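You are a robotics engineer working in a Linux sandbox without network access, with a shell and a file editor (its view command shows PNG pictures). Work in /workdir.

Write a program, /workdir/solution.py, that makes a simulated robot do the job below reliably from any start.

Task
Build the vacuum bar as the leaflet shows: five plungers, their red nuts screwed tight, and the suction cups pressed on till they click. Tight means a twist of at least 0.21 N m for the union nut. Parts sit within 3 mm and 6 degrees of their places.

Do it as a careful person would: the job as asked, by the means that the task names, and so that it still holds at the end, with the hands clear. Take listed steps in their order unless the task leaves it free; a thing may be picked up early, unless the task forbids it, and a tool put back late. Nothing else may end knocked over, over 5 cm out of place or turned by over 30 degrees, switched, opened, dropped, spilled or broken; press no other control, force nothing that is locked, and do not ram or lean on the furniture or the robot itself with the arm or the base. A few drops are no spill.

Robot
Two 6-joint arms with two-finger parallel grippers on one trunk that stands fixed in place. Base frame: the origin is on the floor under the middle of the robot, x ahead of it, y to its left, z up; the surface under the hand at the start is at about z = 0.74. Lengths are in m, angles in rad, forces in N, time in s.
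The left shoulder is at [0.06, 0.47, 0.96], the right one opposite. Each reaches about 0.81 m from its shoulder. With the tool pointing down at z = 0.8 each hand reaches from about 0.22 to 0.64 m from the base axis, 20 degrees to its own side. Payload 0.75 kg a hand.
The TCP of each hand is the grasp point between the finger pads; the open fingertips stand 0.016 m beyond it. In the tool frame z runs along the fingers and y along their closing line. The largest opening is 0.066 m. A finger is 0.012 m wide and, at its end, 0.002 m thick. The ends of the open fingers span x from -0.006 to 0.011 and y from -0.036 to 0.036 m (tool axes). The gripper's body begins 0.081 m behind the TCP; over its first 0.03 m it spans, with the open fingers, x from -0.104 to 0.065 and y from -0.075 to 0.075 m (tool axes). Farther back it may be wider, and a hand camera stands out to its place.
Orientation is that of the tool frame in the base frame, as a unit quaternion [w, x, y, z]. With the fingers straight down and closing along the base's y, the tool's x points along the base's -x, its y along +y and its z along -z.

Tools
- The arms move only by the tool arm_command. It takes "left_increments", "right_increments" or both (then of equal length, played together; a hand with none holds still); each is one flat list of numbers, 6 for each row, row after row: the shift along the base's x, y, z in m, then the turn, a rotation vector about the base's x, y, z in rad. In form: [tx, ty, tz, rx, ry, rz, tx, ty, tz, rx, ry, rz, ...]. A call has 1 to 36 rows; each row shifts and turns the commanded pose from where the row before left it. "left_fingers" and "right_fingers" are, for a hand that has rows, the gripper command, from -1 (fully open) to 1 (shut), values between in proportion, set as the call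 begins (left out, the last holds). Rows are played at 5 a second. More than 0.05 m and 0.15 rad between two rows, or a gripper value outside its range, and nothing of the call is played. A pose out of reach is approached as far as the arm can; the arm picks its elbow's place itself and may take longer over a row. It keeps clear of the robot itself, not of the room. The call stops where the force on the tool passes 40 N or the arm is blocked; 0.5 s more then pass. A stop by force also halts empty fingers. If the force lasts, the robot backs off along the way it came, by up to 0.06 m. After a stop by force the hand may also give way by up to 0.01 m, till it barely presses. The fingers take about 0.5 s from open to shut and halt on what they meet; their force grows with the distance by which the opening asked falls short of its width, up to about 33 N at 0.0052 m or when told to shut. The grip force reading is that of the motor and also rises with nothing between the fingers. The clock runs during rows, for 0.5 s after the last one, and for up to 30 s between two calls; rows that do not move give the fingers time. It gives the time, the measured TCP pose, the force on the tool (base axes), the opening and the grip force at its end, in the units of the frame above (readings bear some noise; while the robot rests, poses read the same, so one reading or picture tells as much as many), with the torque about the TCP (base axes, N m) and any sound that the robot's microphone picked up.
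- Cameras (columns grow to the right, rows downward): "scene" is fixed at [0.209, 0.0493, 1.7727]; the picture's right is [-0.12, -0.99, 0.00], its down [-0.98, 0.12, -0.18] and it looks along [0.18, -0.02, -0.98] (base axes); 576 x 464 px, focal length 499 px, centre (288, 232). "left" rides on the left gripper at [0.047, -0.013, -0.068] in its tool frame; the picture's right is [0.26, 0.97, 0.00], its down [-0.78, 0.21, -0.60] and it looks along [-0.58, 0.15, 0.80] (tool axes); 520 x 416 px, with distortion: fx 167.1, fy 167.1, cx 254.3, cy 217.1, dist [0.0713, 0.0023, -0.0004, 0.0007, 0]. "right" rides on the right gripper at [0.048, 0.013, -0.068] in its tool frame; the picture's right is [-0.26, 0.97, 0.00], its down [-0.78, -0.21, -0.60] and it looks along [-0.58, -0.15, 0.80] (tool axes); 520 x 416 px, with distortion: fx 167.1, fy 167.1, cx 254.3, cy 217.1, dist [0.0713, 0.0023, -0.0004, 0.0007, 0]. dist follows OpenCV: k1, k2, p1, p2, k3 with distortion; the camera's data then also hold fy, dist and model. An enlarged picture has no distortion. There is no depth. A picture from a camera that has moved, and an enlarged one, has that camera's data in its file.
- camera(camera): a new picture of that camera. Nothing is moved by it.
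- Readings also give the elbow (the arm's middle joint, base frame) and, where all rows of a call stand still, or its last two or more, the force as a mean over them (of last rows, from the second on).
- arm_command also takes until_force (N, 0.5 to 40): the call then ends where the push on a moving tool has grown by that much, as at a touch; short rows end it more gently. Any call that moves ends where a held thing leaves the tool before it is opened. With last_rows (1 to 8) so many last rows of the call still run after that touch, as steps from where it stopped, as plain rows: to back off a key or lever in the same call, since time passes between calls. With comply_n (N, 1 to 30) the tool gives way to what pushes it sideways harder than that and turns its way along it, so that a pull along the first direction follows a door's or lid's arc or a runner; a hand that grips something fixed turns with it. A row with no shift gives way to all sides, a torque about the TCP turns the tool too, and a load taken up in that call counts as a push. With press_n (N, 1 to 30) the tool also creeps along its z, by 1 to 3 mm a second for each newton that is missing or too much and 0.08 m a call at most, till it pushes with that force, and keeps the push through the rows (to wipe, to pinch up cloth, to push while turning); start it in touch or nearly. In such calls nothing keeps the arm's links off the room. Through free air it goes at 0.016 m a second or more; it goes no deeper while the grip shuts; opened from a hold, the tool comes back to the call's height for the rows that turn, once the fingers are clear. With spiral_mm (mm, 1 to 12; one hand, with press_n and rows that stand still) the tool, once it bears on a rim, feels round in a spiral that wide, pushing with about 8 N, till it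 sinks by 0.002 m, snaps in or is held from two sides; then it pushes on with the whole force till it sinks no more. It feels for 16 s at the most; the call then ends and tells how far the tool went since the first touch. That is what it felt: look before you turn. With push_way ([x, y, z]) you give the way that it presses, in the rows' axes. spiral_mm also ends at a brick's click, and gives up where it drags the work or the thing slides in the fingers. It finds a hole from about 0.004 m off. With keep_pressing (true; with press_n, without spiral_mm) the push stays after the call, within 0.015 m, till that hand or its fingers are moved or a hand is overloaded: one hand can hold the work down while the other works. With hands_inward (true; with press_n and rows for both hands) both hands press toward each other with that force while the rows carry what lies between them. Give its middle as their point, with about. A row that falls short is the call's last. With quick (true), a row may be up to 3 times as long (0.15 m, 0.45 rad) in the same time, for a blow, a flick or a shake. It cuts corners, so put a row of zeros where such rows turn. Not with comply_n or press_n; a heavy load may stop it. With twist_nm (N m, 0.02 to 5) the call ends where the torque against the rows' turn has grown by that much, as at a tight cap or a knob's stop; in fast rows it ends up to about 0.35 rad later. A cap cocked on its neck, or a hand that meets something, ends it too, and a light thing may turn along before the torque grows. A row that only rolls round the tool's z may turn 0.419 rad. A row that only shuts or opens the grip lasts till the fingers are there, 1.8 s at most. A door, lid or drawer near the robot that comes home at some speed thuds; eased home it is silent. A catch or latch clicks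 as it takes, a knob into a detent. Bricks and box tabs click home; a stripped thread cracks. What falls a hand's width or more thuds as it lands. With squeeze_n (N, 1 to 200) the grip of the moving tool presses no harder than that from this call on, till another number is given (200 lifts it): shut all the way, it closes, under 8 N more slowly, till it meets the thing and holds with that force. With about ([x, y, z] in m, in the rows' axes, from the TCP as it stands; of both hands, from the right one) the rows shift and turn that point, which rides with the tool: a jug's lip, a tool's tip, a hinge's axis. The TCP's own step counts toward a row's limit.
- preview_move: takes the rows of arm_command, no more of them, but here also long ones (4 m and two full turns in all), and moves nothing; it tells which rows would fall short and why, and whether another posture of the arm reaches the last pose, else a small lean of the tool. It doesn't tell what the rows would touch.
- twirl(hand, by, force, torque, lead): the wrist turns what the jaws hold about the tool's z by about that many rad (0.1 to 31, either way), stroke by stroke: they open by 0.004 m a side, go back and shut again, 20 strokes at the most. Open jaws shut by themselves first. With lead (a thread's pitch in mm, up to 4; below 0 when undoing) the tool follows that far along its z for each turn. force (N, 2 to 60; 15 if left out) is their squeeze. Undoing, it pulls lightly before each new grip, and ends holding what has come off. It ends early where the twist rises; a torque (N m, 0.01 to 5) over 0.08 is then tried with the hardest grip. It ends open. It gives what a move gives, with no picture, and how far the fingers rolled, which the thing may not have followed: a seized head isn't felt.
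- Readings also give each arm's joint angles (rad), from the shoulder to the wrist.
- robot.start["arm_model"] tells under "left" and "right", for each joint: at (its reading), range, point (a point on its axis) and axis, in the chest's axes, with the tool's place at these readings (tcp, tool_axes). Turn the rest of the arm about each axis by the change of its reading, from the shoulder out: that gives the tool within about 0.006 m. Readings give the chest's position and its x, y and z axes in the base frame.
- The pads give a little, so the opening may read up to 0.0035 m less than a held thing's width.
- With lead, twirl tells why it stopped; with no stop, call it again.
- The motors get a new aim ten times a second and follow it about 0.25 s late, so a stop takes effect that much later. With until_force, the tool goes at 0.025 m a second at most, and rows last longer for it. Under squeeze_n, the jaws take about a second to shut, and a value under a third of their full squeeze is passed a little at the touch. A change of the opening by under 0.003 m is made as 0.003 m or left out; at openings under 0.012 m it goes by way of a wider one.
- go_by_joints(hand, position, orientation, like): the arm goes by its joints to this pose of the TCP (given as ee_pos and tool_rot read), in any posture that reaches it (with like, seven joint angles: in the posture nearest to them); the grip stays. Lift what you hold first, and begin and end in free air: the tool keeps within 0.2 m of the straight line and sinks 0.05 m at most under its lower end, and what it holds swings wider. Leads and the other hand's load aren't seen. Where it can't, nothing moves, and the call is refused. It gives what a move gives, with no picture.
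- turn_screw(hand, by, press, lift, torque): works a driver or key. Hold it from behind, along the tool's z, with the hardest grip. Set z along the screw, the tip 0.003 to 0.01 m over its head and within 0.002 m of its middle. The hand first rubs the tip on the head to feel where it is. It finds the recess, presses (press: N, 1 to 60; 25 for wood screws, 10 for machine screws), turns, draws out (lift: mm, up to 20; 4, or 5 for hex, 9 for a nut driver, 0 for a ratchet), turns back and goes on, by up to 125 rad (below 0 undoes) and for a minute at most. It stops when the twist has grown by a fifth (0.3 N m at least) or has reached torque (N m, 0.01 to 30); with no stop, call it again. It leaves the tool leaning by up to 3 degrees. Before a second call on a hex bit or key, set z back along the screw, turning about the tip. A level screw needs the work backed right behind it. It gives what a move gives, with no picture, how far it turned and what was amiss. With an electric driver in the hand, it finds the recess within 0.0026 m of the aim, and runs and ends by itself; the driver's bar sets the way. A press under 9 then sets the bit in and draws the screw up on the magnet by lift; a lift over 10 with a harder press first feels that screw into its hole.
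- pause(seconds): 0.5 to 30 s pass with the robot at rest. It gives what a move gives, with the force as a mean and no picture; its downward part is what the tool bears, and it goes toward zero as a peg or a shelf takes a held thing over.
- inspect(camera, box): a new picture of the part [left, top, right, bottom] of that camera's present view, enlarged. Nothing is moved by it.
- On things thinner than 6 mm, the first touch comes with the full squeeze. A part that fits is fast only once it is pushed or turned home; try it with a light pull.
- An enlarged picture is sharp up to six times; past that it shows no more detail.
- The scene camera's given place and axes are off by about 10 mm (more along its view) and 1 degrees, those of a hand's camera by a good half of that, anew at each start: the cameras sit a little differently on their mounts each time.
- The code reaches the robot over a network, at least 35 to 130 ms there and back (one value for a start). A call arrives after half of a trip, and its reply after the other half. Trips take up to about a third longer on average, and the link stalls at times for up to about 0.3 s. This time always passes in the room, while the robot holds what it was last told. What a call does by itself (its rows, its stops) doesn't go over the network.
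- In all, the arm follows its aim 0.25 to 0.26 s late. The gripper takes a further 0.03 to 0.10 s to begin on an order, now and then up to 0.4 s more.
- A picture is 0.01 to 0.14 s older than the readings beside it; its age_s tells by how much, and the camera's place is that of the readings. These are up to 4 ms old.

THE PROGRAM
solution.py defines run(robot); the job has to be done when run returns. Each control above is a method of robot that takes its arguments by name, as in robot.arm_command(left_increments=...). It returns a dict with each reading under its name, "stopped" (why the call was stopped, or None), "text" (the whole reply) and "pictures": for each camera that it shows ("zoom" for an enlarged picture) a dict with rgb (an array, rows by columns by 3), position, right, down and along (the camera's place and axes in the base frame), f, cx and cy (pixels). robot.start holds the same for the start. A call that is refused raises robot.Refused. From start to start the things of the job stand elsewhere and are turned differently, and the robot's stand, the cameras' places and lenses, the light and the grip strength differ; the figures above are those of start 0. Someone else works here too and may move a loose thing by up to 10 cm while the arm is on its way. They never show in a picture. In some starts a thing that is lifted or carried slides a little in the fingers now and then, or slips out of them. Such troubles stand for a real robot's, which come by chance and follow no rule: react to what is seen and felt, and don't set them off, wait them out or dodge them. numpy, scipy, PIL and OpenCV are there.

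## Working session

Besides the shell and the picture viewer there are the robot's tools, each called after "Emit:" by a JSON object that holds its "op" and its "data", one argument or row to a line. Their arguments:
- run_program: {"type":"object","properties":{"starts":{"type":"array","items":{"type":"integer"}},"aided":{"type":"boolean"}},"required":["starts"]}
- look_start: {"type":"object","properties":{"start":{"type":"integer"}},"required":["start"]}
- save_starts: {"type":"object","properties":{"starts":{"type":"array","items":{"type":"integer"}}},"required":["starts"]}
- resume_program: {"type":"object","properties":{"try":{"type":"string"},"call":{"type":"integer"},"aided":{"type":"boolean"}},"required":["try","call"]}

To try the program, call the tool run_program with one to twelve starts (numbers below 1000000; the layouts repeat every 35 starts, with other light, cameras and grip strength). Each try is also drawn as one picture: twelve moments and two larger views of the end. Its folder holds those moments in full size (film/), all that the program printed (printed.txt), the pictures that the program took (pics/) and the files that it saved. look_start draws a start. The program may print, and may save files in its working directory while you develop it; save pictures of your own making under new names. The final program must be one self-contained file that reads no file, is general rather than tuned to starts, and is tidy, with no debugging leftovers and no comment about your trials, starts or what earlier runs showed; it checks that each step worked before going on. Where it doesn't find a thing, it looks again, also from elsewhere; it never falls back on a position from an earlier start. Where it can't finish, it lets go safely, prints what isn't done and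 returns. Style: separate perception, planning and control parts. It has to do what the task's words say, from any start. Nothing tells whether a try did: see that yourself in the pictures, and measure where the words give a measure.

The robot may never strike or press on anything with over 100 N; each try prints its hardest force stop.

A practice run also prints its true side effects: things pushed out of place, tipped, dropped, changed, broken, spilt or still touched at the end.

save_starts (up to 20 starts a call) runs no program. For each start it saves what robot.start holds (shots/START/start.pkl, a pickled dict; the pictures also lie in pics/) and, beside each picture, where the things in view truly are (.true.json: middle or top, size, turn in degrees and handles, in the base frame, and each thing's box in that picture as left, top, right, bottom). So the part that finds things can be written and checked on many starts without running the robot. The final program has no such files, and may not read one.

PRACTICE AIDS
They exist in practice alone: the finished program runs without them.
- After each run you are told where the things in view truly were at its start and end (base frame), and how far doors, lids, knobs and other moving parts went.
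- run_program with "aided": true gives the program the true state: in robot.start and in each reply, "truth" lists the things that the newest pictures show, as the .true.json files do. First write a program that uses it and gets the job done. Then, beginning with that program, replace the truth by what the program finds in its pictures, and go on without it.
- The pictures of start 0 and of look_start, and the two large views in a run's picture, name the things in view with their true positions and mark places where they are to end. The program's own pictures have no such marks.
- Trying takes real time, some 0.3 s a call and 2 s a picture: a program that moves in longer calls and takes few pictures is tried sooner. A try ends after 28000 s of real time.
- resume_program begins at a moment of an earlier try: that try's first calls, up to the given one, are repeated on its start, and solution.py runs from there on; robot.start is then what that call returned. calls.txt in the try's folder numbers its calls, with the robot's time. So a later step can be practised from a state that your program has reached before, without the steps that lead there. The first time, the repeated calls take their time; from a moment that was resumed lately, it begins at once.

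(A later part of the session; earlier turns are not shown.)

```bash
cd /workdir && ls -la . src runs && wc -l src/*
```

```text
.:
total 296
drwxr-xr-x  9 agent agent  4096 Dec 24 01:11 .
drwxr-xr-x 22 root  root   4096 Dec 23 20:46 ..
drwxr-xr-x  2 agent agent  4096 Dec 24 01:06 __pycache__
-rw-r--r--  1 agent agent  2487 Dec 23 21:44 an_bundle.py
-rw-r--r--  1 agent agent  1904 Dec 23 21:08 an_cal.py
-rw-r--r--  1 agent agent  1665 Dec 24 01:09 an_cmd.py
-rw-r--r--  1 agent agent  1638 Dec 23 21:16 an_dims.py
-rw-r--r--  1 agent agent  3355 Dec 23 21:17 an_dims2.py
-rw-r--r--  1 agent agent  1369 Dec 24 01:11 an_e.py
-rw-r--r--  1 agent agent  3934 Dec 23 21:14 an_finger.py
-rw-r--r--  1 agent agent  1332 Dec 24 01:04 an_fric.py
-rw-r--r--  1 agent agent  1565 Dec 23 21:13 an_hand.py
-rw-r--r--  1 agent agent  2769 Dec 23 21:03 an_pose.py
-rw-r--r--  1 agent agent   786 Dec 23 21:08 an_rect.py
-rw-r--r--  1 agent agent   832 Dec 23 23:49 an_stiff.py
-rw-r--r--  1 agent agent   439 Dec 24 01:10 an_tw.py
-rwxr-xr-x  1 agent agent   270 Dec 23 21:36 build.sh
-rw-r--r--  1 agent agent   801 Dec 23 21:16 dev.py
-rw-r--r--  1 agent agent  1055 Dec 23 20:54 e1.py
-rw-r--r--  1 agent agent   776 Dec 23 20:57 e2.py
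-rw-r--r--  1 agent agent  1707 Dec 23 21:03 e3.py
-rw-r--r--  1 agent agent   887 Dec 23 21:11 e4.py
-rw-r--r--  1 agent agent  1041 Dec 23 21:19 e5.py
-rw-r--r--  1 agent agent  2641 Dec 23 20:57 explib.py
-rw-r--r--  1 agent agent  3797 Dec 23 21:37 harness.py
-rw-r--r--  1 agent agent  1226 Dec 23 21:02 kin.py
-rw-r--r--  1 agent agent   821 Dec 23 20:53 mont.py
-rw-r--r--  1 agent agent   922 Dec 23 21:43 offline.py
drwxr-xr-x  2 agent agent  4096 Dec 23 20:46 pics
-rwxr-xr-x  1 agent agent    91 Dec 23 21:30 py
drwxr-xr-x 23 agent agent  4096 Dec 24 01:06 runs
drwxr-xr-x 22 agent agent  4096 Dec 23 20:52 shots
-rw-r--r--  1 agent agent 98102 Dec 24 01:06 solution.py
drwxr-xr-x  2 agent agent  4096 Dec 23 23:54 src
drwxr-xr-x  3 agent agent  4096 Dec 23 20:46 start0
-rw-r--r--  1 agent agent   870 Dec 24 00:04 t2.py
-rw-r--r--  1 agent agent  2368 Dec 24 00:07 t3.py
-rw-r--r--  1 agent agent   376 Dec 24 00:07 t4.py
-rw-r--r--  1 agent agent  2658 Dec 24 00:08 t_plan.py
drwxr-xr-x  3 agent agent  4096 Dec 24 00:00 tmp
-rw-r--r--  1 agent agent  3856 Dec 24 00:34 w.py
-rw-r--r--  1 agent agent  2050 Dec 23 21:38 x1.py
-rw-r--r--  1 agent agent  1265 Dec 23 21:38 x2.py
-rw-r--r--  1 agent agent  3840 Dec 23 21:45 x3.py
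-rw-r--r--  1 agent agent  2248 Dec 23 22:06 x3lib.py
-rw-r--r--  1 agent agent  2562 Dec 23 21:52 x4.py
-rw-r--r--  1 agent agent  1599 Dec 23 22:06 x5.py
-rw-r--r--  1 agent agent  2011 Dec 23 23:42 x6.py
-rw-r--r--  1 agent agent  1400 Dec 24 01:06 y1.py

runs:
total 120
drwxr-xr-x 23 agent agent  4096 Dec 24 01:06 .
drwxr-xr-x  9 agent agent  4096 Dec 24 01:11 ..
drwxr-xr-x  4 agent agent  4096 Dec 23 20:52 002_start0
drwxr-xr-x  4 agent agent  4096 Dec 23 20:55 003_start0
drwxr-xr-x  4 agent agent  4096 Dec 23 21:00 004_start0
drwxr-xr-x  4 agent agent  4096 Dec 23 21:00 004_start12
drwxr-xr-x  4 agent agent  4096 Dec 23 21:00 004_start4
drwxr-xr-x  4 agent agent  4096 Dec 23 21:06 005_start0
drwxr-xr-x  4 agent agent  4096 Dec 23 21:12 006_start4
drwxr-xr-x  4 agent agent  4096 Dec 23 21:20 007_start0
drwxr-xr-x  4 agent agent  4096 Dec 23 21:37 008_start0
drwxr-xr-x  4 agent agent  4096 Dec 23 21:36 008_start3
drwxr-xr-x  4 agent agent  4096 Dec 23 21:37 008_start4
drwxr-xr-x  4 agent agent  4096 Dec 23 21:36 008_start9
drwxr-xr-x  4 agent agent 12288 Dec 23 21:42 009_start0
drwxr-xr-x  4 agent agent  4096 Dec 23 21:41 009_start3
drwxr-xr-x  4 agent agent  4096 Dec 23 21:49 010_start0
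drwxr-xr-x  4 agent agent  4096 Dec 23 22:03 011_start0
drwxr-xr-x  4 agent agent  4096 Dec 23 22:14 012_start0
drwxr-xr-x  4 agent agent  4096 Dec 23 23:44 013_start0
drwxr-xr-x  4 agent agent 16384 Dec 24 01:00 014_start0
drwxr-xr-x  4 agent agent 12288 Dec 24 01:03 014_start7
drwxr-xr-x  4 agent agent  4096 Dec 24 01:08 015_start0

src:
total 128
drwxr-xr-x 2 agent agent  4096 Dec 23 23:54 .
drwxr-xr-x 9 agent agent  4096 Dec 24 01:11 ..
-rw-r--r-- 1 agent agent  3997 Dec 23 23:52 a_base.py
-rw-r--r-- 1 agent agent  3362 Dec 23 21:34 b_view.py
-rw-r--r-- 1 agent agent  4967 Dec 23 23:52 c_shapes.py
-rw-r--r-- 1 agent agent  1414 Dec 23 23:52 d_dims.py
-rw-r--r-- 1 agent agent  9751 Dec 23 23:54 e_fit.py
-rw-r--r-- 1 agent agent  5500 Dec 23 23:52 f_detect.py
-rw-r--r-- 1 agent agent  4279 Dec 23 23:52 g_arm.py
-rw-r--r-- 1 agent agent  9739 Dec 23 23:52 h_world.py
-rw-r--r-- 1 agent agent 11140 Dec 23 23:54 i_eye.py
-rw-r--r-- 1 agent agent 16896 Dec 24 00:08 k_plan.py
-rw-r--r-- 1 agent agent  5084 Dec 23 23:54 m_control.py
-rw-r--r-- 1 agent agent 11864 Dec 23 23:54 p_skills.py
-rw-r--r-- 1 agent agent  4912 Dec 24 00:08 z_job.py
  142 src/a_base.py
   66 src/b_view.py
  107 src/c_shapes.py
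   28 src/d_dims.py
  189 src/e_fit.py
  106 src/f_detect.py
   74 src/g_arm.py
  207 src/h_world.py
  193 src/i_eye.py
  305 src/k_plan.py
  116 src/m_control.py
  280 src/p_skills.py
  120 src/z_job.py
 1933 total
```

```bash
cd /workdir && cat src/a_base.py src/d_dims.py src/g_arm.py src/h_world.py
```

```text
"""Builds the vacuum bar: five plungers, five union nuts, five suction cups.

Parts of this file: geometry, perception, estimation, planning, control, job.
Lengths are in metres and angles in radians unless a name says otherwise.
"""
import itertools

import cv2
import numpy as np
from scipy.optimize import linear_sum_assignment
from scipy.spatial.transform import Rotation

MM = 0.001
DEG = np.pi / 180
X, Y, UP = np.eye(3)
HANDS = ("left", "right")
TABLE_Z = 0.74
MAX_GAP = 66 * MM


class Mishap(Exception):
    """A step didn't go as planned; the job can look again and go on."""


class Unfinished(Exception):
    """The job can't be finished."""


# ======================================================================
# Geometry
# ======================================================================

def unit(v):
    v = np.asarray(v, float)
    return v / np.maximum(np.linalg.norm(v, axis=-1, keepdims=True), 1e-12)


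def length(v):
    return float(np.linalg.norm(v))


def cross(a, b):
    return np.array([a[1] * b[2] - a[2] * b[1], a[2] * b[0] - a[0] * b[2], a[0] * b[1] - a[1] * b[0]])


def rot(vector):
    """Rotation matrix of a rotation vector."""
    return cv2.Rodrigues(np.asarray(vector, float))[0]


def rotvec(matrix):
    return Rotation.from_matrix(matrix).as_rotvec()


def rot_between(a, b):
    """The smallest rotation that takes direction a to direction b."""
    axis = cross(a, b)
    return rot(unit(axis) * np.arctan2(length(axis), np.dot(a, b)))


def angle_between(a, b):
    return float(np.arctan2(length(cross(a, b)), np.dot(a, b)))


def wrap(angle):
    return (angle + np.pi) % (2 * np.pi) - np.pi


def heading(azimuth):
    return np.array([np.cos(azimuth), np.sin(azimuth), 0.0])


def azimuth_of(v):
    return float(np.arctan2(v[1], v[0]))


def across(axis):
    """Two unit vectors at right angles to the axis and to each other."""
    first = unit(cross(axis, np.eye(3)[np.argmin(np.abs(axis))]))
    return first, cross(axis, first)


def axes_of(first, second):
    """Right-handed axes: one along first, one as near to second as can be."""
    third = unit(cross(first, second))
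    return np.c_[first, cross(third, first), third]


def about_y(angle):
    c, s, zero = np.cos(angle), np.sin(angle), 0 * angle
    return np.moveaxis(np.array([[c, zero, s], [zero, zero + 1, zero], [-s, zero, c]]), (0, 1), (-2, -1))


def about_z(angle):
    c, s, zero = np.cos(angle), np.sin(angle), 0 * angle
    return np.moveaxis(np.array([[c, -s, zero], [s, c, zero], [zero, zero, zero + 1]]), (0, 1), (-2, -1))


def disc(radius):
    """A round structuring element; the radius is in cells."""
    return cv2.getStructuringElement(cv2.MORPH_ELLIPSE, (2 * int(round(radius)) + 1,) * 2)


class Pose:
    """A rigid placement: position p and axes R (as columns)."""

    def __init__(self, p, R):
        self.p, self.R = np.asarray(p, float), np.asarray(R, float)

    def __matmul__(self, other):
        return Pose(self.p + self.R @ other.p, self.R @ other.R)

    def inverse(self):
        return Pose(-self.R.T @ self.p, self.R.T)

    def out(self, points):
        """Points given in this frame, in the outer frame."""
        return np.asarray(points) @ self.R.T + self.p

    def into(self, points):
        """Points given in the outer frame, in this frame."""
        return (np.asarray(points) - self.p) @ self.R

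    def shifted(self, step):
        return Pose(self.p + step, self.R)

    def turned(self, vector, about):
        turn = rot(vector)
        return Pose(about + turn @ (self.p - about), turn @ self.R)

    def nudged(self, change):
        """Shifted by change[:3] and turned by change[3:], both in its own axes."""
        return self @ Pose(change[:3], rot(change[3:]))

    def step_to(self, other):
        return np.r_[other.p - self.p, rotvec(other.R @ self.R.T)]

    def toward(self, other, share):
        step = self.step_to(other) * share
        return Pose(self.p + step[:3], rot(step[3:]) @ self.R)


PLUNGER = Shape(
    "plunger",
    corners=[(0, 0), (5, 0), (6, 0.7), (6, 15.8), (9.1, 16.3), (9.1, 17.8), (8.4, 18.7), (5.5, 18.7), (5.5, 37.7),
             (6.1, 37.7), (6.1, 48.9), (5.3, 50), (3.9, 50), (3.9, 57.1), (3, 58), (0, 58)],
    rims=[(6, 0.7), (9.1, 16.3), (9.1, 17.8), (8.4, 18.7), (6.1, 37.7), (6.1, 48.9), (3.9, 50), (3.9, 57.1), (3, 58)],
    flanks=[(6, 0.7, 6, 15.8), (6.1, 37.7, 6.1, 48.9), (3.9, 50, 3.9, 57.1)],
    mark=42, spot=54, lying=(95.6, 10.7), waist=(43, 12), home=1.75)
NUT = Shape(
    "nut",
    corners=[(10, 0), (14.7, 0), (14.7, 13.6), (6.3, 13.6), (6.3, 9.6), (10, 9.6)],
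    rims=[(14.7, 0), (14.7, 13.6), (6.3, 13.6)],
    flanks=[(14.7, 0, 14.7, 13.6)], mark=12, spot=7, lying=(90, 14.7), waist=(7, 29.4), home=12.5)
CUP = Shape(
    "cup",
    corners=[(0, 0), (9, 0), (9, 10.7), (13, 12.7), (9.5, 15.2), (13, 17.8), (9.2, 20), (15.1, 24.9), (14.5, 25),
             (3.7, 22.4), (0, 22.4)],
    rims=[(9, 0), (13, 12.7), (13, 17.8), (15.1, 24.9), (3.7, 22.4)],
    flanks=[(9, 0, 9, 10.7), (9.2, 20, 15.1, 24.9)], mark=20, spot=15, lying=(78, 9.5), waist=(14, 30), home=51.5)
SOCKET = Shape(
    "socket",
    corners=[(6.3, 0), (9.5, 0), (9.5, 9.3), (9.7, 9.3), (9.5, 18), (6.3, 18)],
    rims=[(9.5, 0), (9.7, 9.3), (9.5, 18), (6.3, 18)],
    flanks=[(9.5, 0, 9.5, 9.3), (9.7, 9.3, 9.7, 17)], mark=16)

BAR_TOP = 48 * MM  # above the table
SOCKET_PITCH = 70 * MM


# ======================================================================
# Estimation: the arms and the world
# ======================================================================

class Arm:
    """The kinematics of one arm. The left arm's angles are mirrored, so both share the formulas."""
    JOINTS = [0, 1, 3, 4, 5, 6]
    STIFFNESS = np.array([60, 300, 230, 105, 40, 10])  # N m / rad

    def __init__(self, start, name):
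        model = start["arm_model"][name]
        _, shoulder, elbow, _, wrist, _ = np.array(model["point"])[self.JOINTS]
        self.shoulder = shoulder + start["chest position"]
        self.upper, self.fore = length(elbow - shoulder), length(wrist - elbow)
        self.hand = length(model["tcp"] - wrist)
        self.bend = np.arctan2(np.dot(cross(UP, elbow - shoulder), model["axis"][1]),
                               elbow[2] - shoulder[2]) - model["at"][1]
        self.mirror = np.array([-1, 1, 1, -1, 1, -1]) if name == "left" else np.ones(6)
        self.limits = np.array(model["range"])[self.JOINTS]
        self.reach = self.upper + self.fore - 14 * MM  # of the wrist, with the elbow still bent
        tool = Pose(np.add(model["tcp"], start["chest position"]),
                    Rotation.from_matrix(np.transpose(model["tool_axes"])).as_matrix())
        self.wide_view = View(start["pictures"][name])
        self.mount = tool.inverse() @ self.wide_view.read_pose

    def chain(self, angles):
        """The tool's pose, and a point on each joint's axis with that axis."""
        swing = about_z(angles[0])
        elbow = self.shoulder + self.upper * swing @ about_y(angles[1] + self.bend)[:, 2]
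        forearm = swing @ about_y(angles[1] + angles[2]) @ about_z(angles[3])
        wrist = elbow + self.fore * forearm[:, 2]
        tool = forearm @ about_y(angles[4]) @ about_z(angles[5])
        points = np.array([self.shoulder, self.shoulder, elbow, wrist, wrist, wrist])
        axes = np.array([UP, swing[:, 1], swing[:, 1], forearm[:, 2], forearm[:, 1], tool[:, 2]])
        return Pose(wrist + self.hand * tool[:, 2], tool), points, axes

    def pose(self, angles):
        return self.chain(angles)[0]

    def stretch(self, pose):
        """From the shoulder to the wrist."""
        return pose.p - self.hand * pose.R[..., 2] - self.shoulder

    def angles(self, pose):
        """Joint angles for a pose or an array of poses; for one out of reach, those of the stretched arm."""
        x, y, z = np.moveaxis(self.stretch(pose), -1, 0)
        span = np.clip(np.sqrt(x * x + y * y + z * z), 0.05, self.upper + self.fore - 1e-4)
        at_shoulder = np.arccos((span ** 2 + self.upper ** 2 - self.fore ** 2) / (2 * span * self.upper))
        at_wrist = np.arccos((span ** 2 + self.fore ** 2 - self.upper ** 2) / (2 * span * self.fore))
        swing, slope = np.arctan2(y, x), np.arctan2(np.hypot(x, y), z)
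        lift = slope - at_shoulder - self.bend
        hand = np.swapaxes(about_z(swing) @ about_y(slope + at_wrist), -1, -2) @ pose.R
        return np.stack([swing, lift, slope + at_wrist - lift, np.arctan2(hand[..., 1, 2], hand[..., 0, 2]),
                         np.arccos(np.clip(hand[..., 2, 2], -1, 1)), np.arctan2(hand[..., 2, 1], -hand[..., 2, 0])], -1)

    def within_reach(self, pose):
        """The pose, drawn level toward the shoulder if it lies too far out."""
        stretch = self.stretch(pose)
        excess = length(stretch[:2]) - np.sqrt((self.reach + 6 * MM) ** 2 - stretch[2] ** 2)
        return pose.shifted(-unit(stretch * [1, 1, 0]) * max(excess, 0))

    def strain(self, angles, force):
        """How far the aim of each joint has to lie beyond its angle for the tool to push with a force."""
        tool, points, axes = self.chain(angles)
        return np.cross(axes, tool.p - points) @ force / self.STIFFNESS

    def load(self, angles):
        """Roughly the torque with which the arm's weight bears on each joint."""
        tool, points, axes = self.chain(angles)
        centres = np.array([points[1:3].mean(0), points[2:4].mean(0), points[3], tool.out([-0.015, 0, -0.11])])
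        weights = np.array([8, 6, 3, 7]) * (np.arange(6)[:, None] <= [1, 2, 3, 5])
        return np.einsum("jm,jmk,jk->j", weights, np.cross(UP, centres - points[:, None]), axes)


class Part:
    """A loose part. Its slots in the world's state hold x, y, its foot's level, and the table's height."""

    def __init__(self, shape, slots, axis):
        self.shape, self.slots, self.axis = shape, slots, axis

    def body(self, state):
        x, y, level, table = state[self.slots]
        return Body(self.shape, [x, y, table + level], self.axis)


class Fitting:
    """A socket or a part on it. Its slots hold the bar's x, y and yaw, and the table's height."""

    def __init__(self, shape, slots, number, level):
        self.shape, self.slots, self.number, self.level = shape, slots, number, level

    def body(self, state):
        x, y, yaw, table = state[self.slots]
        return Body(self.shape, [x, y, table + BAR_TOP + self.level] + (self.number - 2) * SOCKET_PITCH * heading(yaw))

    def bearing(self, shape, level):
        """A part on the same socket."""
        return Fitting(shape, self.slots, self.number, level)


class World:
    """A Kalman filter over the errors of the arms and cameras and the places of the things.

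    Each arm has joint offsets, sag under its own weight, a camera that sits a little
    off its mount, and the rounding of its readings, which is drawn anew with each move.
    """
    OFFSET, SAG, MOUNT, ROUNDING = (np.arange(6) + 6 * k for k in range(4))
    GATE = 20  # squared deviations beyond which a sighting is not of the thing expected

    def __init__(self, arms):
        self.arms = arms
        self.state, self.cover = np.zeros(0), np.zeros((0, 0))
        spread = np.r_[np.array([1.3, 0.9, 0.9, 2.5, 2.2, 3.5]) * DEG, np.array([0, 1, 2, 8, 8, 0.1]) * 1e-3,
                       [7 * MM] * 3, [0.5 * DEG] * 3, [0.6e-3] * 6]
        self.slots = {name: self.extend(np.zeros(24), spread) for name in arms}
        self.table = self.extend([TABLE_Z], [1 * MM])[0]
        self.bar = self.extend([0.5, 0, np.pi / 2], [1, 1, 1])
        self.bar_known = False
        self.loose = []
        self.stacks = [[Fitting(SOCKET, np.r_[self.bar, self.table], number, 0.0)] for number in range(5)]
        self.floor_views = []  # (arm's name, joint angles, mask of the bare table) of each wide picture

    def extend(self, values, spread):
        slots = len(self.state) + np.arange(len(values))
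        self.state, self.cover = np.r_[self.state, values], np.pad(self.cover, (0, len(values)))
        self.reset(slots, values, spread)
        return slots

    def reset(self, slots, values, spread):
        """Forgets all that was known of some quantities, and starts them afresh."""
        self.state[slots] = values
        self.cover[slots, :] = self.cover[:, slots] = 0
        self.loosen(slots, spread)

    def loosen(self, slots, spread):
        self.cover[slots, slots] += np.square(spread)

    def add_part(self, body, spread):
        slots = self.extend(body.foot - self.table_z * UP, [spread, spread, 0])
        self.loose.append(Part(body.shape, np.r_[slots, self.table], body.axis))
        return self.loose[-1]

    def parts(self, shape):
        return [part for part in self.loose if part.shape is shape]

    def missing(self, shape):
        """How many parts of a kind are neither fitted nor known to lie anywhere."""
        fitted = sum(fitting.shape is shape for stack in self.stacks for fitting in stack)
        return max(len(self.stacks) - fitted - len(self.parts(shape)), 0)

    def unsettle(self, thing, spread):
        """Allows for a thing having been moved."""
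        self.loosen(thing.slots[:3], [spread, spread, spread / 0.2 * isinstance(thing, Fitting)])

    @property
    def table_z(self):
        return self.state[self.table]

    def body(self, thing):
        return thing.body(self.state)

    def things(self):
        """All round things: the loose parts, the sockets and what is on them."""
        return self.loose + [fitting for stack in self.stacks for fitting in stack if self.bar_known]

    def bodies(self, without=()):
        return [self.body(thing) for thing in self.things() if thing not in without]

    def bar_frame(self):
        x, y, yaw = self.state[self.bar]
        return Pose([x, y, self.table_z], about_z(yaw))

    def note_move(self, name, travel):
        self.reset(self.slots[name][self.ROUNDING], 0, np.full(6, 0.6e-3))
        self.loosen(self.slots[name][self.OFFSET], 0.4e-3 * np.sqrt(np.abs(travel)))

    def joint_errors(self, name, angles):
        """How far the joints truly stand from their readings."""
        own = self.state[self.slots[name]]
        return own[self.OFFSET] + own[self.SAG] * self.arms[name].load(angles) + own[self.ROUNDING]

    def offsets(self, name):
        return self.state[self.slots[name][self.OFFSET]]

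    def mount(self, name):
        return self.arms[name].mount.nudged(self.state[self.slots[name][self.MOUNT]])

    def tool(self, name, angles):
        return self.arms[name].pose(angles + self.joint_errors(name, angles))

    def camera(self, name, angles):
        return self.tool(name, angles) @ self.mount(name)

    def predict(self, name, angles, things):
        """Where a camera should see the marks of some things, and how that depends on the state.

        A sighting is (x / z, y / z, log z) in the camera's frame.
        """
        arm, own = self.arms[name], self.slots[name]
        tool, points, axes = arm.chain(angles + self.joint_errors(name, angles))
        camera, load = tool @ self.mount(name), arm.load(angles)
        sightings, slopes = [], []
        for thing in things:
            mark = self.body(thing).mark
            x, y, z = seen = camera.into(mark)
            z = max(z, 0.01)
            moves = np.zeros((len(self.state), 3))
            by_joint = np.cross(mark - points, axes) @ camera.R
            moves[own] = np.r_[by_joint, by_joint * load[:, None], -np.eye(3), np.cross(seen, np.eye(3)), by_joint]
            for slot in thing.slots:
                nudged = self.state.copy()
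                nudged[slot] += 1e-5
                moves[slot] = (thing.body(nudged).mark - mark) @ camera.R / 1e-5
            sightings.append([x / z, y / z, np.log(z)])
            slopes.append(np.array([[1, 0, -x / z], [0, 1, -y / z], [0, 0, 1]]) @ moves.T / z)
        return np.ravel(sightings), np.vstack(slopes)

    def doubt(self, name, angles, thing):
        """How far across the line of sight a thing may be from where it is expected (one deviation)."""
        sighting, slopes = self.predict(name, angles, [thing])
        return np.exp(sighting[2]) * np.sqrt(np.linalg.eigvalsh(slopes[:2] @ self.cover @ slopes[:2].T)[-1])

    def match(self, name, angles, things, fits):
        """The largest set of (thing, fit) pairs that agree with the estimate and with each other."""
        if not things or not fits:
            return []
        sightings, slopes = self.predict(name, angles, things)
        slopes = slopes[np.arange(len(slopes)) % 3 < 2]
        seen = np.array([fit.sighting[:2] for fit in fits])
        noise = 4 * np.mean([fit.spread[0] for fit in fits]) ** 2 * np.eye(2)
        alike = np.array([[thing.shape is fit.body.shape for fit in fits] for thing in things])

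        def surprises(expected, cover):
            own = np.einsum("iaib->iab", cover.reshape(len(things), 2, -1, 2)) + noise
            gaps = seen - expected[:, None]
            return np.where(alike, np.einsum("ija,iab,ijb->ij", gaps, np.linalg.inv(own), gaps), np.inf)

        def grow(i, j, expected, cover):
            pairs, cost, table = [], 0, surprises(expected, cover)
            while table[i, j] < self.GATE:
                pairs, cost, rows = pairs + [(i, j)], cost + table[i, j] - self.GATE, slice(2 * i, 2 * i + 2)
                gain = cover[:, rows] @ np.linalg.inv(cover[rows, rows] + noise)
                expected = expected + (gain @ (seen[j] - expected[i])).reshape(-1, 2)
                cover = cover - gain @ cover[rows]
                table = surprises(expected, cover)
                for taken_thing, taken_fit in pairs:
                    table[taken_thing] = table[:, taken_fit] = np.inf
                i, j = np.unravel_index(table.argmin(), table.shape)
            return cost, pairs

        start = sightings.reshape(-1, 3)[:, :2], slopes @ self.cover @ slopes.T
        _, best = min([grow(i, j, *start) for i, j in np.argwhere(surprises(*start) < self.GATE)], default=(0, []))
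        return [(things[i], fits[j]) for i, j in best]

    def update(self, name, angles, pairs):
        """Takes in the (thing, fit) pairs of one picture."""
        if not pairs:
            return
        things, fits = zip(*pairs)
        seen = np.concatenate([fit.sighting for fit in fits])
        noise = np.diag(np.concatenate([fit.spread for fit in fits]) ** 2)
        before = self.state
        for _ in range(3):
            expected, slopes = self.predict(name, angles, things)
            gain = np.linalg.solve(slopes @ self.cover @ slopes.T + noise, slopes @ self.cover).T
            self.state = before + gain @ (seen - expected + slopes @ (self.state - before))
        self.shrink(gain, slopes, noise)

    def take_mount(self, name, change, information):
        """Takes in a measurement of a camera's place on its hand."""
        slots = self.slots[name][self.MOUNT]
        slopes, noise = np.eye(len(self.state))[slots], np.linalg.inv(information)
        gain = np.linalg.solve(slopes @ self.cover @ slopes.T + noise, slopes @ self.cover).T
        self.state = self.state + gain @ (change - self.state[slots])
        self.shrink(gain, slopes, noise)

    def shrink(self, gain, slopes, noise):
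        keep = np.eye(len(self.state)) - gain @ slopes
        self.cover = keep @ self.cover @ keep.T + gain @ noise @ gain.T
```

```bash
cd /workdir && cat src/m_control.py src/p_skills.py
```

```text
# ======================================================================
# Control: one arm
# ======================================================================

class Hand:
    """Moves one arm. The poses that it takes and tells are true ones, as the world has them.

    Friction makes each joint trail its aim. The hand keeps track of that lead, and
    puts it on the other side whenever a joint is to turn back.
    """
    PLAY = np.array([2.5, 11, 6, 5, 5, 2.5]) * 1e-3
    ROWS_PER_CALL = 36

    def __init__(self, robot, world, name):
        self.robot, self.world, self.name = robot, world, name
        self.arm = world.arms[name]
        self.reply = robot.start
        self.lead = np.zeros(6)
        self.held = None  # the body in the fingers, in the tool's frame

    def reading(self, key):
        return np.array(self.reply[f"{self.name}_{key}"])

    @property
    def angles(self):
        return self.reading("joint angles")[Arm.JOINTS] * self.arm.mirror

    @property
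    def gap(self):
        return float(self.reading("finger_gap"))

    @property
    def pose(self):
        return self.world.tool(self.name, self.angles)

    @property
    def camera(self):
        return self.world.camera(self.name, self.angles)

    @property
    def twist(self):
        """The torque with which the fingers turn something clockwise about the upright."""
        fingers = self.pose.R[:, 2]
        return float(self.reading("wrist_torque") @ fingers / fingers[2])

    def heard(self, sound):
        return sound in str(self.reply.get("heard", ""))

    def command(self, rows, gap=None, **options):
        options[f"{self.name}_increments"] = [float(value) for value in np.ravel(rows)]
        if gap is not None:
            options[f"{self.name}_fingers"] = float(np.clip(1 - 2 * gap / MAX_GAP, -1, 1))
        before, self.reply = self.angles, self.robot.arm_command(**options)
        self.world.note_move(self.name, self.angles - before)

    def grip(self, gap, rest=3, **options):
        self.command(np.zeros((rest, 6)), gap, **options)

    def rows(self, first, second):
        """Rows that take the aim from one set of joint angles to another, by way of those between."""
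        step = self.arm.pose(first).step_to(self.arm.pose(second))
        if length(step[:3]) < 0.048 and length(step[3:]) < 0.148 and np.abs(second - first).max() < 0.2:
            return [step]
        middle = (first + second) / 2
        return self.rows(first, middle) + self.rows(middle, second)

    def play(self, path, rest=0, push=None, **options):
        """Follows a path of true joint angles. False if it ended early, as asked or for want of reach.

        With a push (newtons, downward) the tool is expected to touch something. What the
        joints then fall short by is kept in mind, so that the next move takes it off again.
        """
        steps = np.array([self.angles] + [angles - self.world.joint_errors(self.name, angles) for angles in path])
        strain = self.arm.strain(steps[-1], -(push or 0) * UP)
        leads = [self.lead]
        for step in np.diff(steps, axis=0):
            leads.append(np.clip(leads[-1] + 8 * step + strain, -self.PLAY, self.PLAY))
        aims = steps + leads
        aims[1:] += strain
        rows = [row for pair in zip(aims, aims[1:]) for row in self.rows(*pair)] + [np.zeros(6)] * rest
        for first in range(0, len(rows), self.ROWS_PER_CALL):
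            self.command(rows[first:first + self.ROWS_PER_CALL], **options)
            stopped = self.reply["stopped"]
            if stopped or "out of reach" in self.reply["text"]:
                self.lead = np.zeros(6)
                if stopped and "twist_nm" not in options:
                    raise Mishap(f"the {self.name} arm stopped: {stopped}")
                return False
        self.lead = aims[-1] - self.angles
        if push is None:
            moved = np.abs(steps[-1] - steps[0]) > 0.03
            self.lead = np.where(moved, leads[-1], np.clip(self.lead, -self.PLAY, self.PLAY))
        return True

    def line(self, start, goal, pace=0.03):
        """Joint angles along a straight way, at most `pace` apart, and closer toward the end."""
        step = start.step_to(goal)
        count = int(1.5 * max(length(step[:3]) / pace, length(step[3:]) / 0.11)) + 1
        shares = np.sin(np.linspace(0, np.pi / 2, count + 1)[1:])
        return [self.arm.angles(self.arm.within_reach(start.toward(goal, share))) for share in shares]

    def move(self, pose, pace=0.03, **options):
        return self.play(self.line(self.pose, pose, pace), **options)

    def miss(self, pose, point):
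        """By how much a point of the tool falls short of where a pose would have it."""
        return pose.out(point) - self.pose.out(point)

    def settle(self, pose, tolerance, point=PINCH, tries=4):
        """Goes to a pose, and corrects till a point of the tool is within the tolerance."""
        for _ in range(tries):
            if length(self.miss(pose, point)) < tolerance:
                break
            self.move(pose)


# ======================================================================
# Control: the skills of one hand
# ======================================================================

class Worker:
    """One hand with its camera. Each skill checks its outcome, and raises Mishap if it failed."""
    THREAD_PITCH = 1.5 * MM
    SNUG, TIGHT = 0.15, 0.34  # N m as read; the second leaves room for the joint's friction
    CUP_SQUEEZE = 12  # newtons, which leave a cup round

    def __init__(self, robot, world, planner, name):
        self.world, self.planner, self.name = world, planner, name
        self.hand = Hand(robot, world, name)
        self.eye = Eye(robot, world, self.hand)
        self.side = 1 if name == "left" else -1
        self.parked = False

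    # ---- getting about

    def travel(self, goal, down=True, **options):
        """Goes up, across, and then, unless told not to, down to a pose."""
        hand, start = self.hand, self.hand.pose
        self.parked = False
        step = start.step_to(goal)
        if down and length(step[:2]) < 0.02 and length(step[3:]) < 0.1:
            hand.move(goal, **options)
            return
        route = self.planner.route(self.name, start, goal, hand.held)
        path = hand.line(start, hand.arm.pose(route[0])) + list(route[1:])
        hand.play(path + hand.line(hand.arm.pose(route[-1]), goal) * down, rest=1, **options)

    def rise(self):
        self.travel(self.hand.pose, down=False)

    def park(self):
        if not self.parked:
            self.travel(Pose([0.3, self.side * 0.52, 1.05], pointing(0, 0.2)))
            self.parked = True

    def view_pose(self, x, y, azimuth, tilt, distance):
        """The pose that points at a spot of the table; y and the azimuth count toward the hand's own side."""
        R = pointing(self.side * azimuth * DEG, tilt * DEG)
        return self.hand.arm.within_reach(Pose([x, self.side * y, TABLE_Z] - distance * R[:, 2], R))

    # ---- taking and setting down

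    def confirm(self, part):
        """Measures a loose part if it should show, and forgets it if it isn't there."""
        if self.eye.shows(part) and not self.eye.sight(part):
            self.world.loose.remove(part)
            raise Mishap(f"a {part.shape.name} isn't where it was")

    def pick(self, part, lean):
        world, hand, shape = self.world, self.hand, part.shape

        def goal(height=0.0):
            pose = hold_pose(grasp_of(shape, lean), world.body(part), closing)
            return above_table(pose, world.table_z).shifted(height * UP)

        closing = self.planner.closing(self.name, part, lean)
        self.travel(goal(), down=False, gap=shape.grip_width + FINGER_ROOM)
        self.eye.scan()
        self.confirm(part)
        closing = self.planner.closing(self.name, part, lean)
        for height in (40 * MM, 4 * MM):
            self.travel(goal(height))
            self.confirm(part)
        hand.settle(goal(), 1.2 * MM)
        hand.grip(0, rest=6 if shape is CUP else 3, squeeze_n=self.CUP_SQUEEZE if shape is CUP else 200)
        if not -10 * MM < hand.gap - shape.grip_width < 2 * MM:
            world.unsettle(part, 10 * MM)
            raise Mishap(f"the fingers missed a {shape.name}")
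        hand.held = world.body(part).seen_from(hand.pose)
        world.loose.remove(part)
        self.rise()
        self.check_held()

    def holding(self):
        return self.hand.held is not None and self.hand.gap > self.hand.held.shape.grip_width / 2

    def check_held(self):
        if not self.holding():
            raise Mishap(f"a {self.hand.held.shape.name} slipped out")
        self.eye.sight_held()

    def release(self):
        """Takes the load off the arm, and opens the fingers."""
        hand = self.hand
        hand.move(hand.pose, push=0)
        hand.grip(min(hand.gap + FINGER_ROOM + 2 * MM, MAX_GAP), squeeze_n=200)
        hand.held = None

    def set_down(self, rest):
        """Leaves the held part on the table as a given body."""
        hand = self.hand

        def goal(height):
            return above_table(hold_pose(hand.held, rest, closing), self.world.table_z).shifted(height * UP)

        closing = self.planner.closing(self.name, rest, lean_of(hand.held))
        self.travel(goal(15 * MM))
        self.check_held()
        hand.settle(goal(3 * MM), 2 * MM)
        hand.move(goal(-2 * MM), 2 * MM, push=0)
        left = hand.held.placed_by(hand.pose)
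        self.release()
        part = self.world.add_part(Body(rest.shape, np.r_[left.foot[:2], rest.foot[2]], rest.axis), 3 * MM)
        self.rise()
        self.confirm(part)

    # ---- fitting

    def level(self, fitting):
        """How high the held part's foot is above the bar."""
        return self.hand.pose.out(self.hand.held.foot)[2] - self.world.body(fitting).foot[2] + fitting.level

    def line_up(self, mark, goal):
        """Brings the held part to a goal above the socket, correcting by what the camera sees."""
        for _ in range(4):
            self.hand.move(goal())
            if not self.holding() or not self.eye.sight_both(mark):
                raise Mishap(f"lost sight of a {mark.shape.name} or of the part above it")
            if length(self.hand.miss(goal(), self.hand.held.foot)[:2]) < 0.9 * MM:
                return

    def fit(self, fitting):
        """Puts the held part on its socket."""
        world, hand, shape = self.world, self.hand, fitting.shape
        stack = world.stacks[fitting.number]
        mark = stack[:2][-1]
        top = mark.level + mark.shape.height

        def goal(level):
            return hold_pose(hand.held, world.body(fitting.bearing(shape, level)), closing)

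        for _ in range(2):
            closing = self.planner.closing(self.name, fitting, lean_of(hand.held))
            self.travel(goal(top + 45 * MM))
            self.check_held()
            if self.eye.sight(mark):
                break
            self.eye.scan(with_bar=True)
        else:
            raise Mishap("the bar isn't where it was")
        closing = self.planner.closing(self.name, fitting, lean_of(hand.held))
        self.travel(goal(top + 15 * MM))
        self.eye.sight_both(mark)
        lower = {PLUNGER: self.lower_plunger, NUT: self.lower_nut, CUP: self.lower_cup}[shape]
        for _ in range(5):
            self.line_up(mark, lambda: goal(top + 3.5 * MM))
            entered = lower(fitting, goal, top)
            world.unsettle(mark, 1 * MM)
            if entered:
                break
        else:
            raise Mishap(f"a {shape.name} wouldn't go on")
        self.release()
        stack.append(fitting)
        self.check_seat(fitting)
        self.rise()

    def lower_plunger(self, fitting, goal, top):
        self.hand.move(goal(top - 8 * MM), 3 * MM, push=0)
        if self.level(fitting) > top - 4 * MM:
            return False
        self.hand.move(goal(PLUNGER.home), 4 * MM, push=1)
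        return self.level(fitting) < PLUNGER.home + 5 * MM

    def lower_nut(self, fitting, goal, top):
        """Passes the plunger's tip, centres the nut once more for the sleeve, and goes on down to the thread."""
        hand, plunger = self.hand, self.world.stacks[fitting.number][1]
        hand.move(goal(top - 14.5 * MM), 4 * MM, push=0)
        if self.level(fitting) > top - 11 * MM:
            return False
        for _ in range(3):
            self.eye.sight_both(plunger)
            if length(hand.miss(goal(top), hand.held.foot)[:2]) > 0.7 * MM:
                hand.move(goal(top - 15 * MM))
            hand.move(goal(top - 26 * MM), 3 * MM, push=0)
            if self.level(fitting) < top - 22 * MM:
                hand.move(goal(NUT.home + 6 * MM), 5 * MM, push=0)
                break
            hand.move(goal(top - 15 * MM), push=0)
        fitting.level = NUT.home + 5 * MM
        return True

    def lower_cup(self, fitting, goal, top):
        self.hand.move(goal(top - 6 * MM), 2 * MM, push=0)
        return self.level(fitting) < top - 1.8 * MM and self.press_cup(goal)

    def press_cup(self, goal):
        """Pushes straight down, harder step by step, till the cup snaps home."""
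        hand, trim = self.hand, np.zeros(3)
        hand.grip(0, rest=2, squeeze_n=200)
        for force in range(6, 25, 3):
            hand.move(goal(CUP.home).shifted(trim), push=force)
            if hand.heard("snap") or hand.heard("click"):
                return True
            trim += 0.6 * hand.miss(goal(CUP.home), PINCH) * [1, 1, 0]
        return False

    def check_seat(self, fitting):
        """Looks at how a part sits on its socket, and notes its level. Returns its tilt."""
        home = fitting.shape.home
        for _ in range(2):
            seat = self.eye.seat_of(fitting, home, home + (32 if fitting.shape is NUT else 8) * MM)
            if seat:
                if fitting.shape is NUT:
                    fitting.level = max(seat[0], home)
                return seat
            self.hand.move(self.hand.pose.shifted(35 * MM * UP))
        return None

    # ---- screwing

    def tighten(self, nut, grasp, closings):
        """Screws a nut down, stroke by stroke, till the wrist feels it tight."""
        hand, gap = self.hand, NUT.grip_width + FINGER_ROOM - 3 * MM
        first, last = closings[0], closings[-1]

        def goal(closing, sink=0.0):
            return hold_pose(grasp, self.world.body(nut.bearing(NUT, nut.level - sink)), closing)

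        def closing_now():
            return (first + last) / 2 + wrap(azimuth_of(hand.pose.R[:, 1]) - (first + last) / 2)

        def arc(start, end, sinking):
            turns = np.linspace(start, end, int(abs(end - start) / 0.135) + 2)[1:]
            return [hand.arm.angles(goal(turn, sinking * (first - turn) * self.THREAD_PITCH / (2 * np.pi)))
                    for turn in turns]

        self.travel(goal(first, -45 * MM), gap=gap)
        turned, snug = 0.0, False
        while turned < 7 * 2 * np.pi:
            if not self.check_seat(nut):
                raise Mishap("a nut isn't seen on its socket")
            hand.settle(goal(first), 1.5 * MM)
            hand.grip(0, squeeze_n=200)
            if abs(hand.gap - NUT.grip_width) > 3 * MM:
                raise Mishap("the fingers missed a nut")
            closing, idle = first, 0
            while closing > last + 0.08:
                if snug:
                    hand.play(arc(closing, max(closing - 0.1, last), 1), push=1)
                    idle = idle + 1 if hand.twist < self.SNUG else 0
                    snug = idle < 4
                else:
                    snug = not hand.play(arc(closing, last, 1), push=1, twist_nm=self.SNUG)
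                    snug |= hand.twist > self.SNUG
                if snug and self.feels_tight():
                    self.release()
                    self.world.unsettle(nut, 1.5 * MM)
                    self.check_seat(nut)
                    self.rise()
                    return
                closing = min(closing_now(), closing - 0.04)
            turned += first - closing
            self.world.unsettle(nut, 1.5 * MM)
            hand.play(arc(closing, closing, 0) * 3 + arc(closing, first, 0), gap=gap)
        raise Mishap("a nut doesn't get tight")

    def feels_tight(self):
        twists = [self.hand.twist]
        while len(twists) < 3 and np.mean(twists) > self.TIGHT - 0.04:
            self.hand.grip(None, rest=1)
            twists.append(self.hand.twist)
        return len(twists) == 3 and np.mean(twists) > self.TIGHT

    # ---- after a mishap

    def get_clear(self):
        """Lets go of anything that is fixed, and lifts the hand."""
        if not self.holding():
            self.hand.held = None
            if self.hand.gap < NUT.grip_width + 3 * MM and not self.parked:
                self.release()
        if not self.parked:
            self.rise()
```

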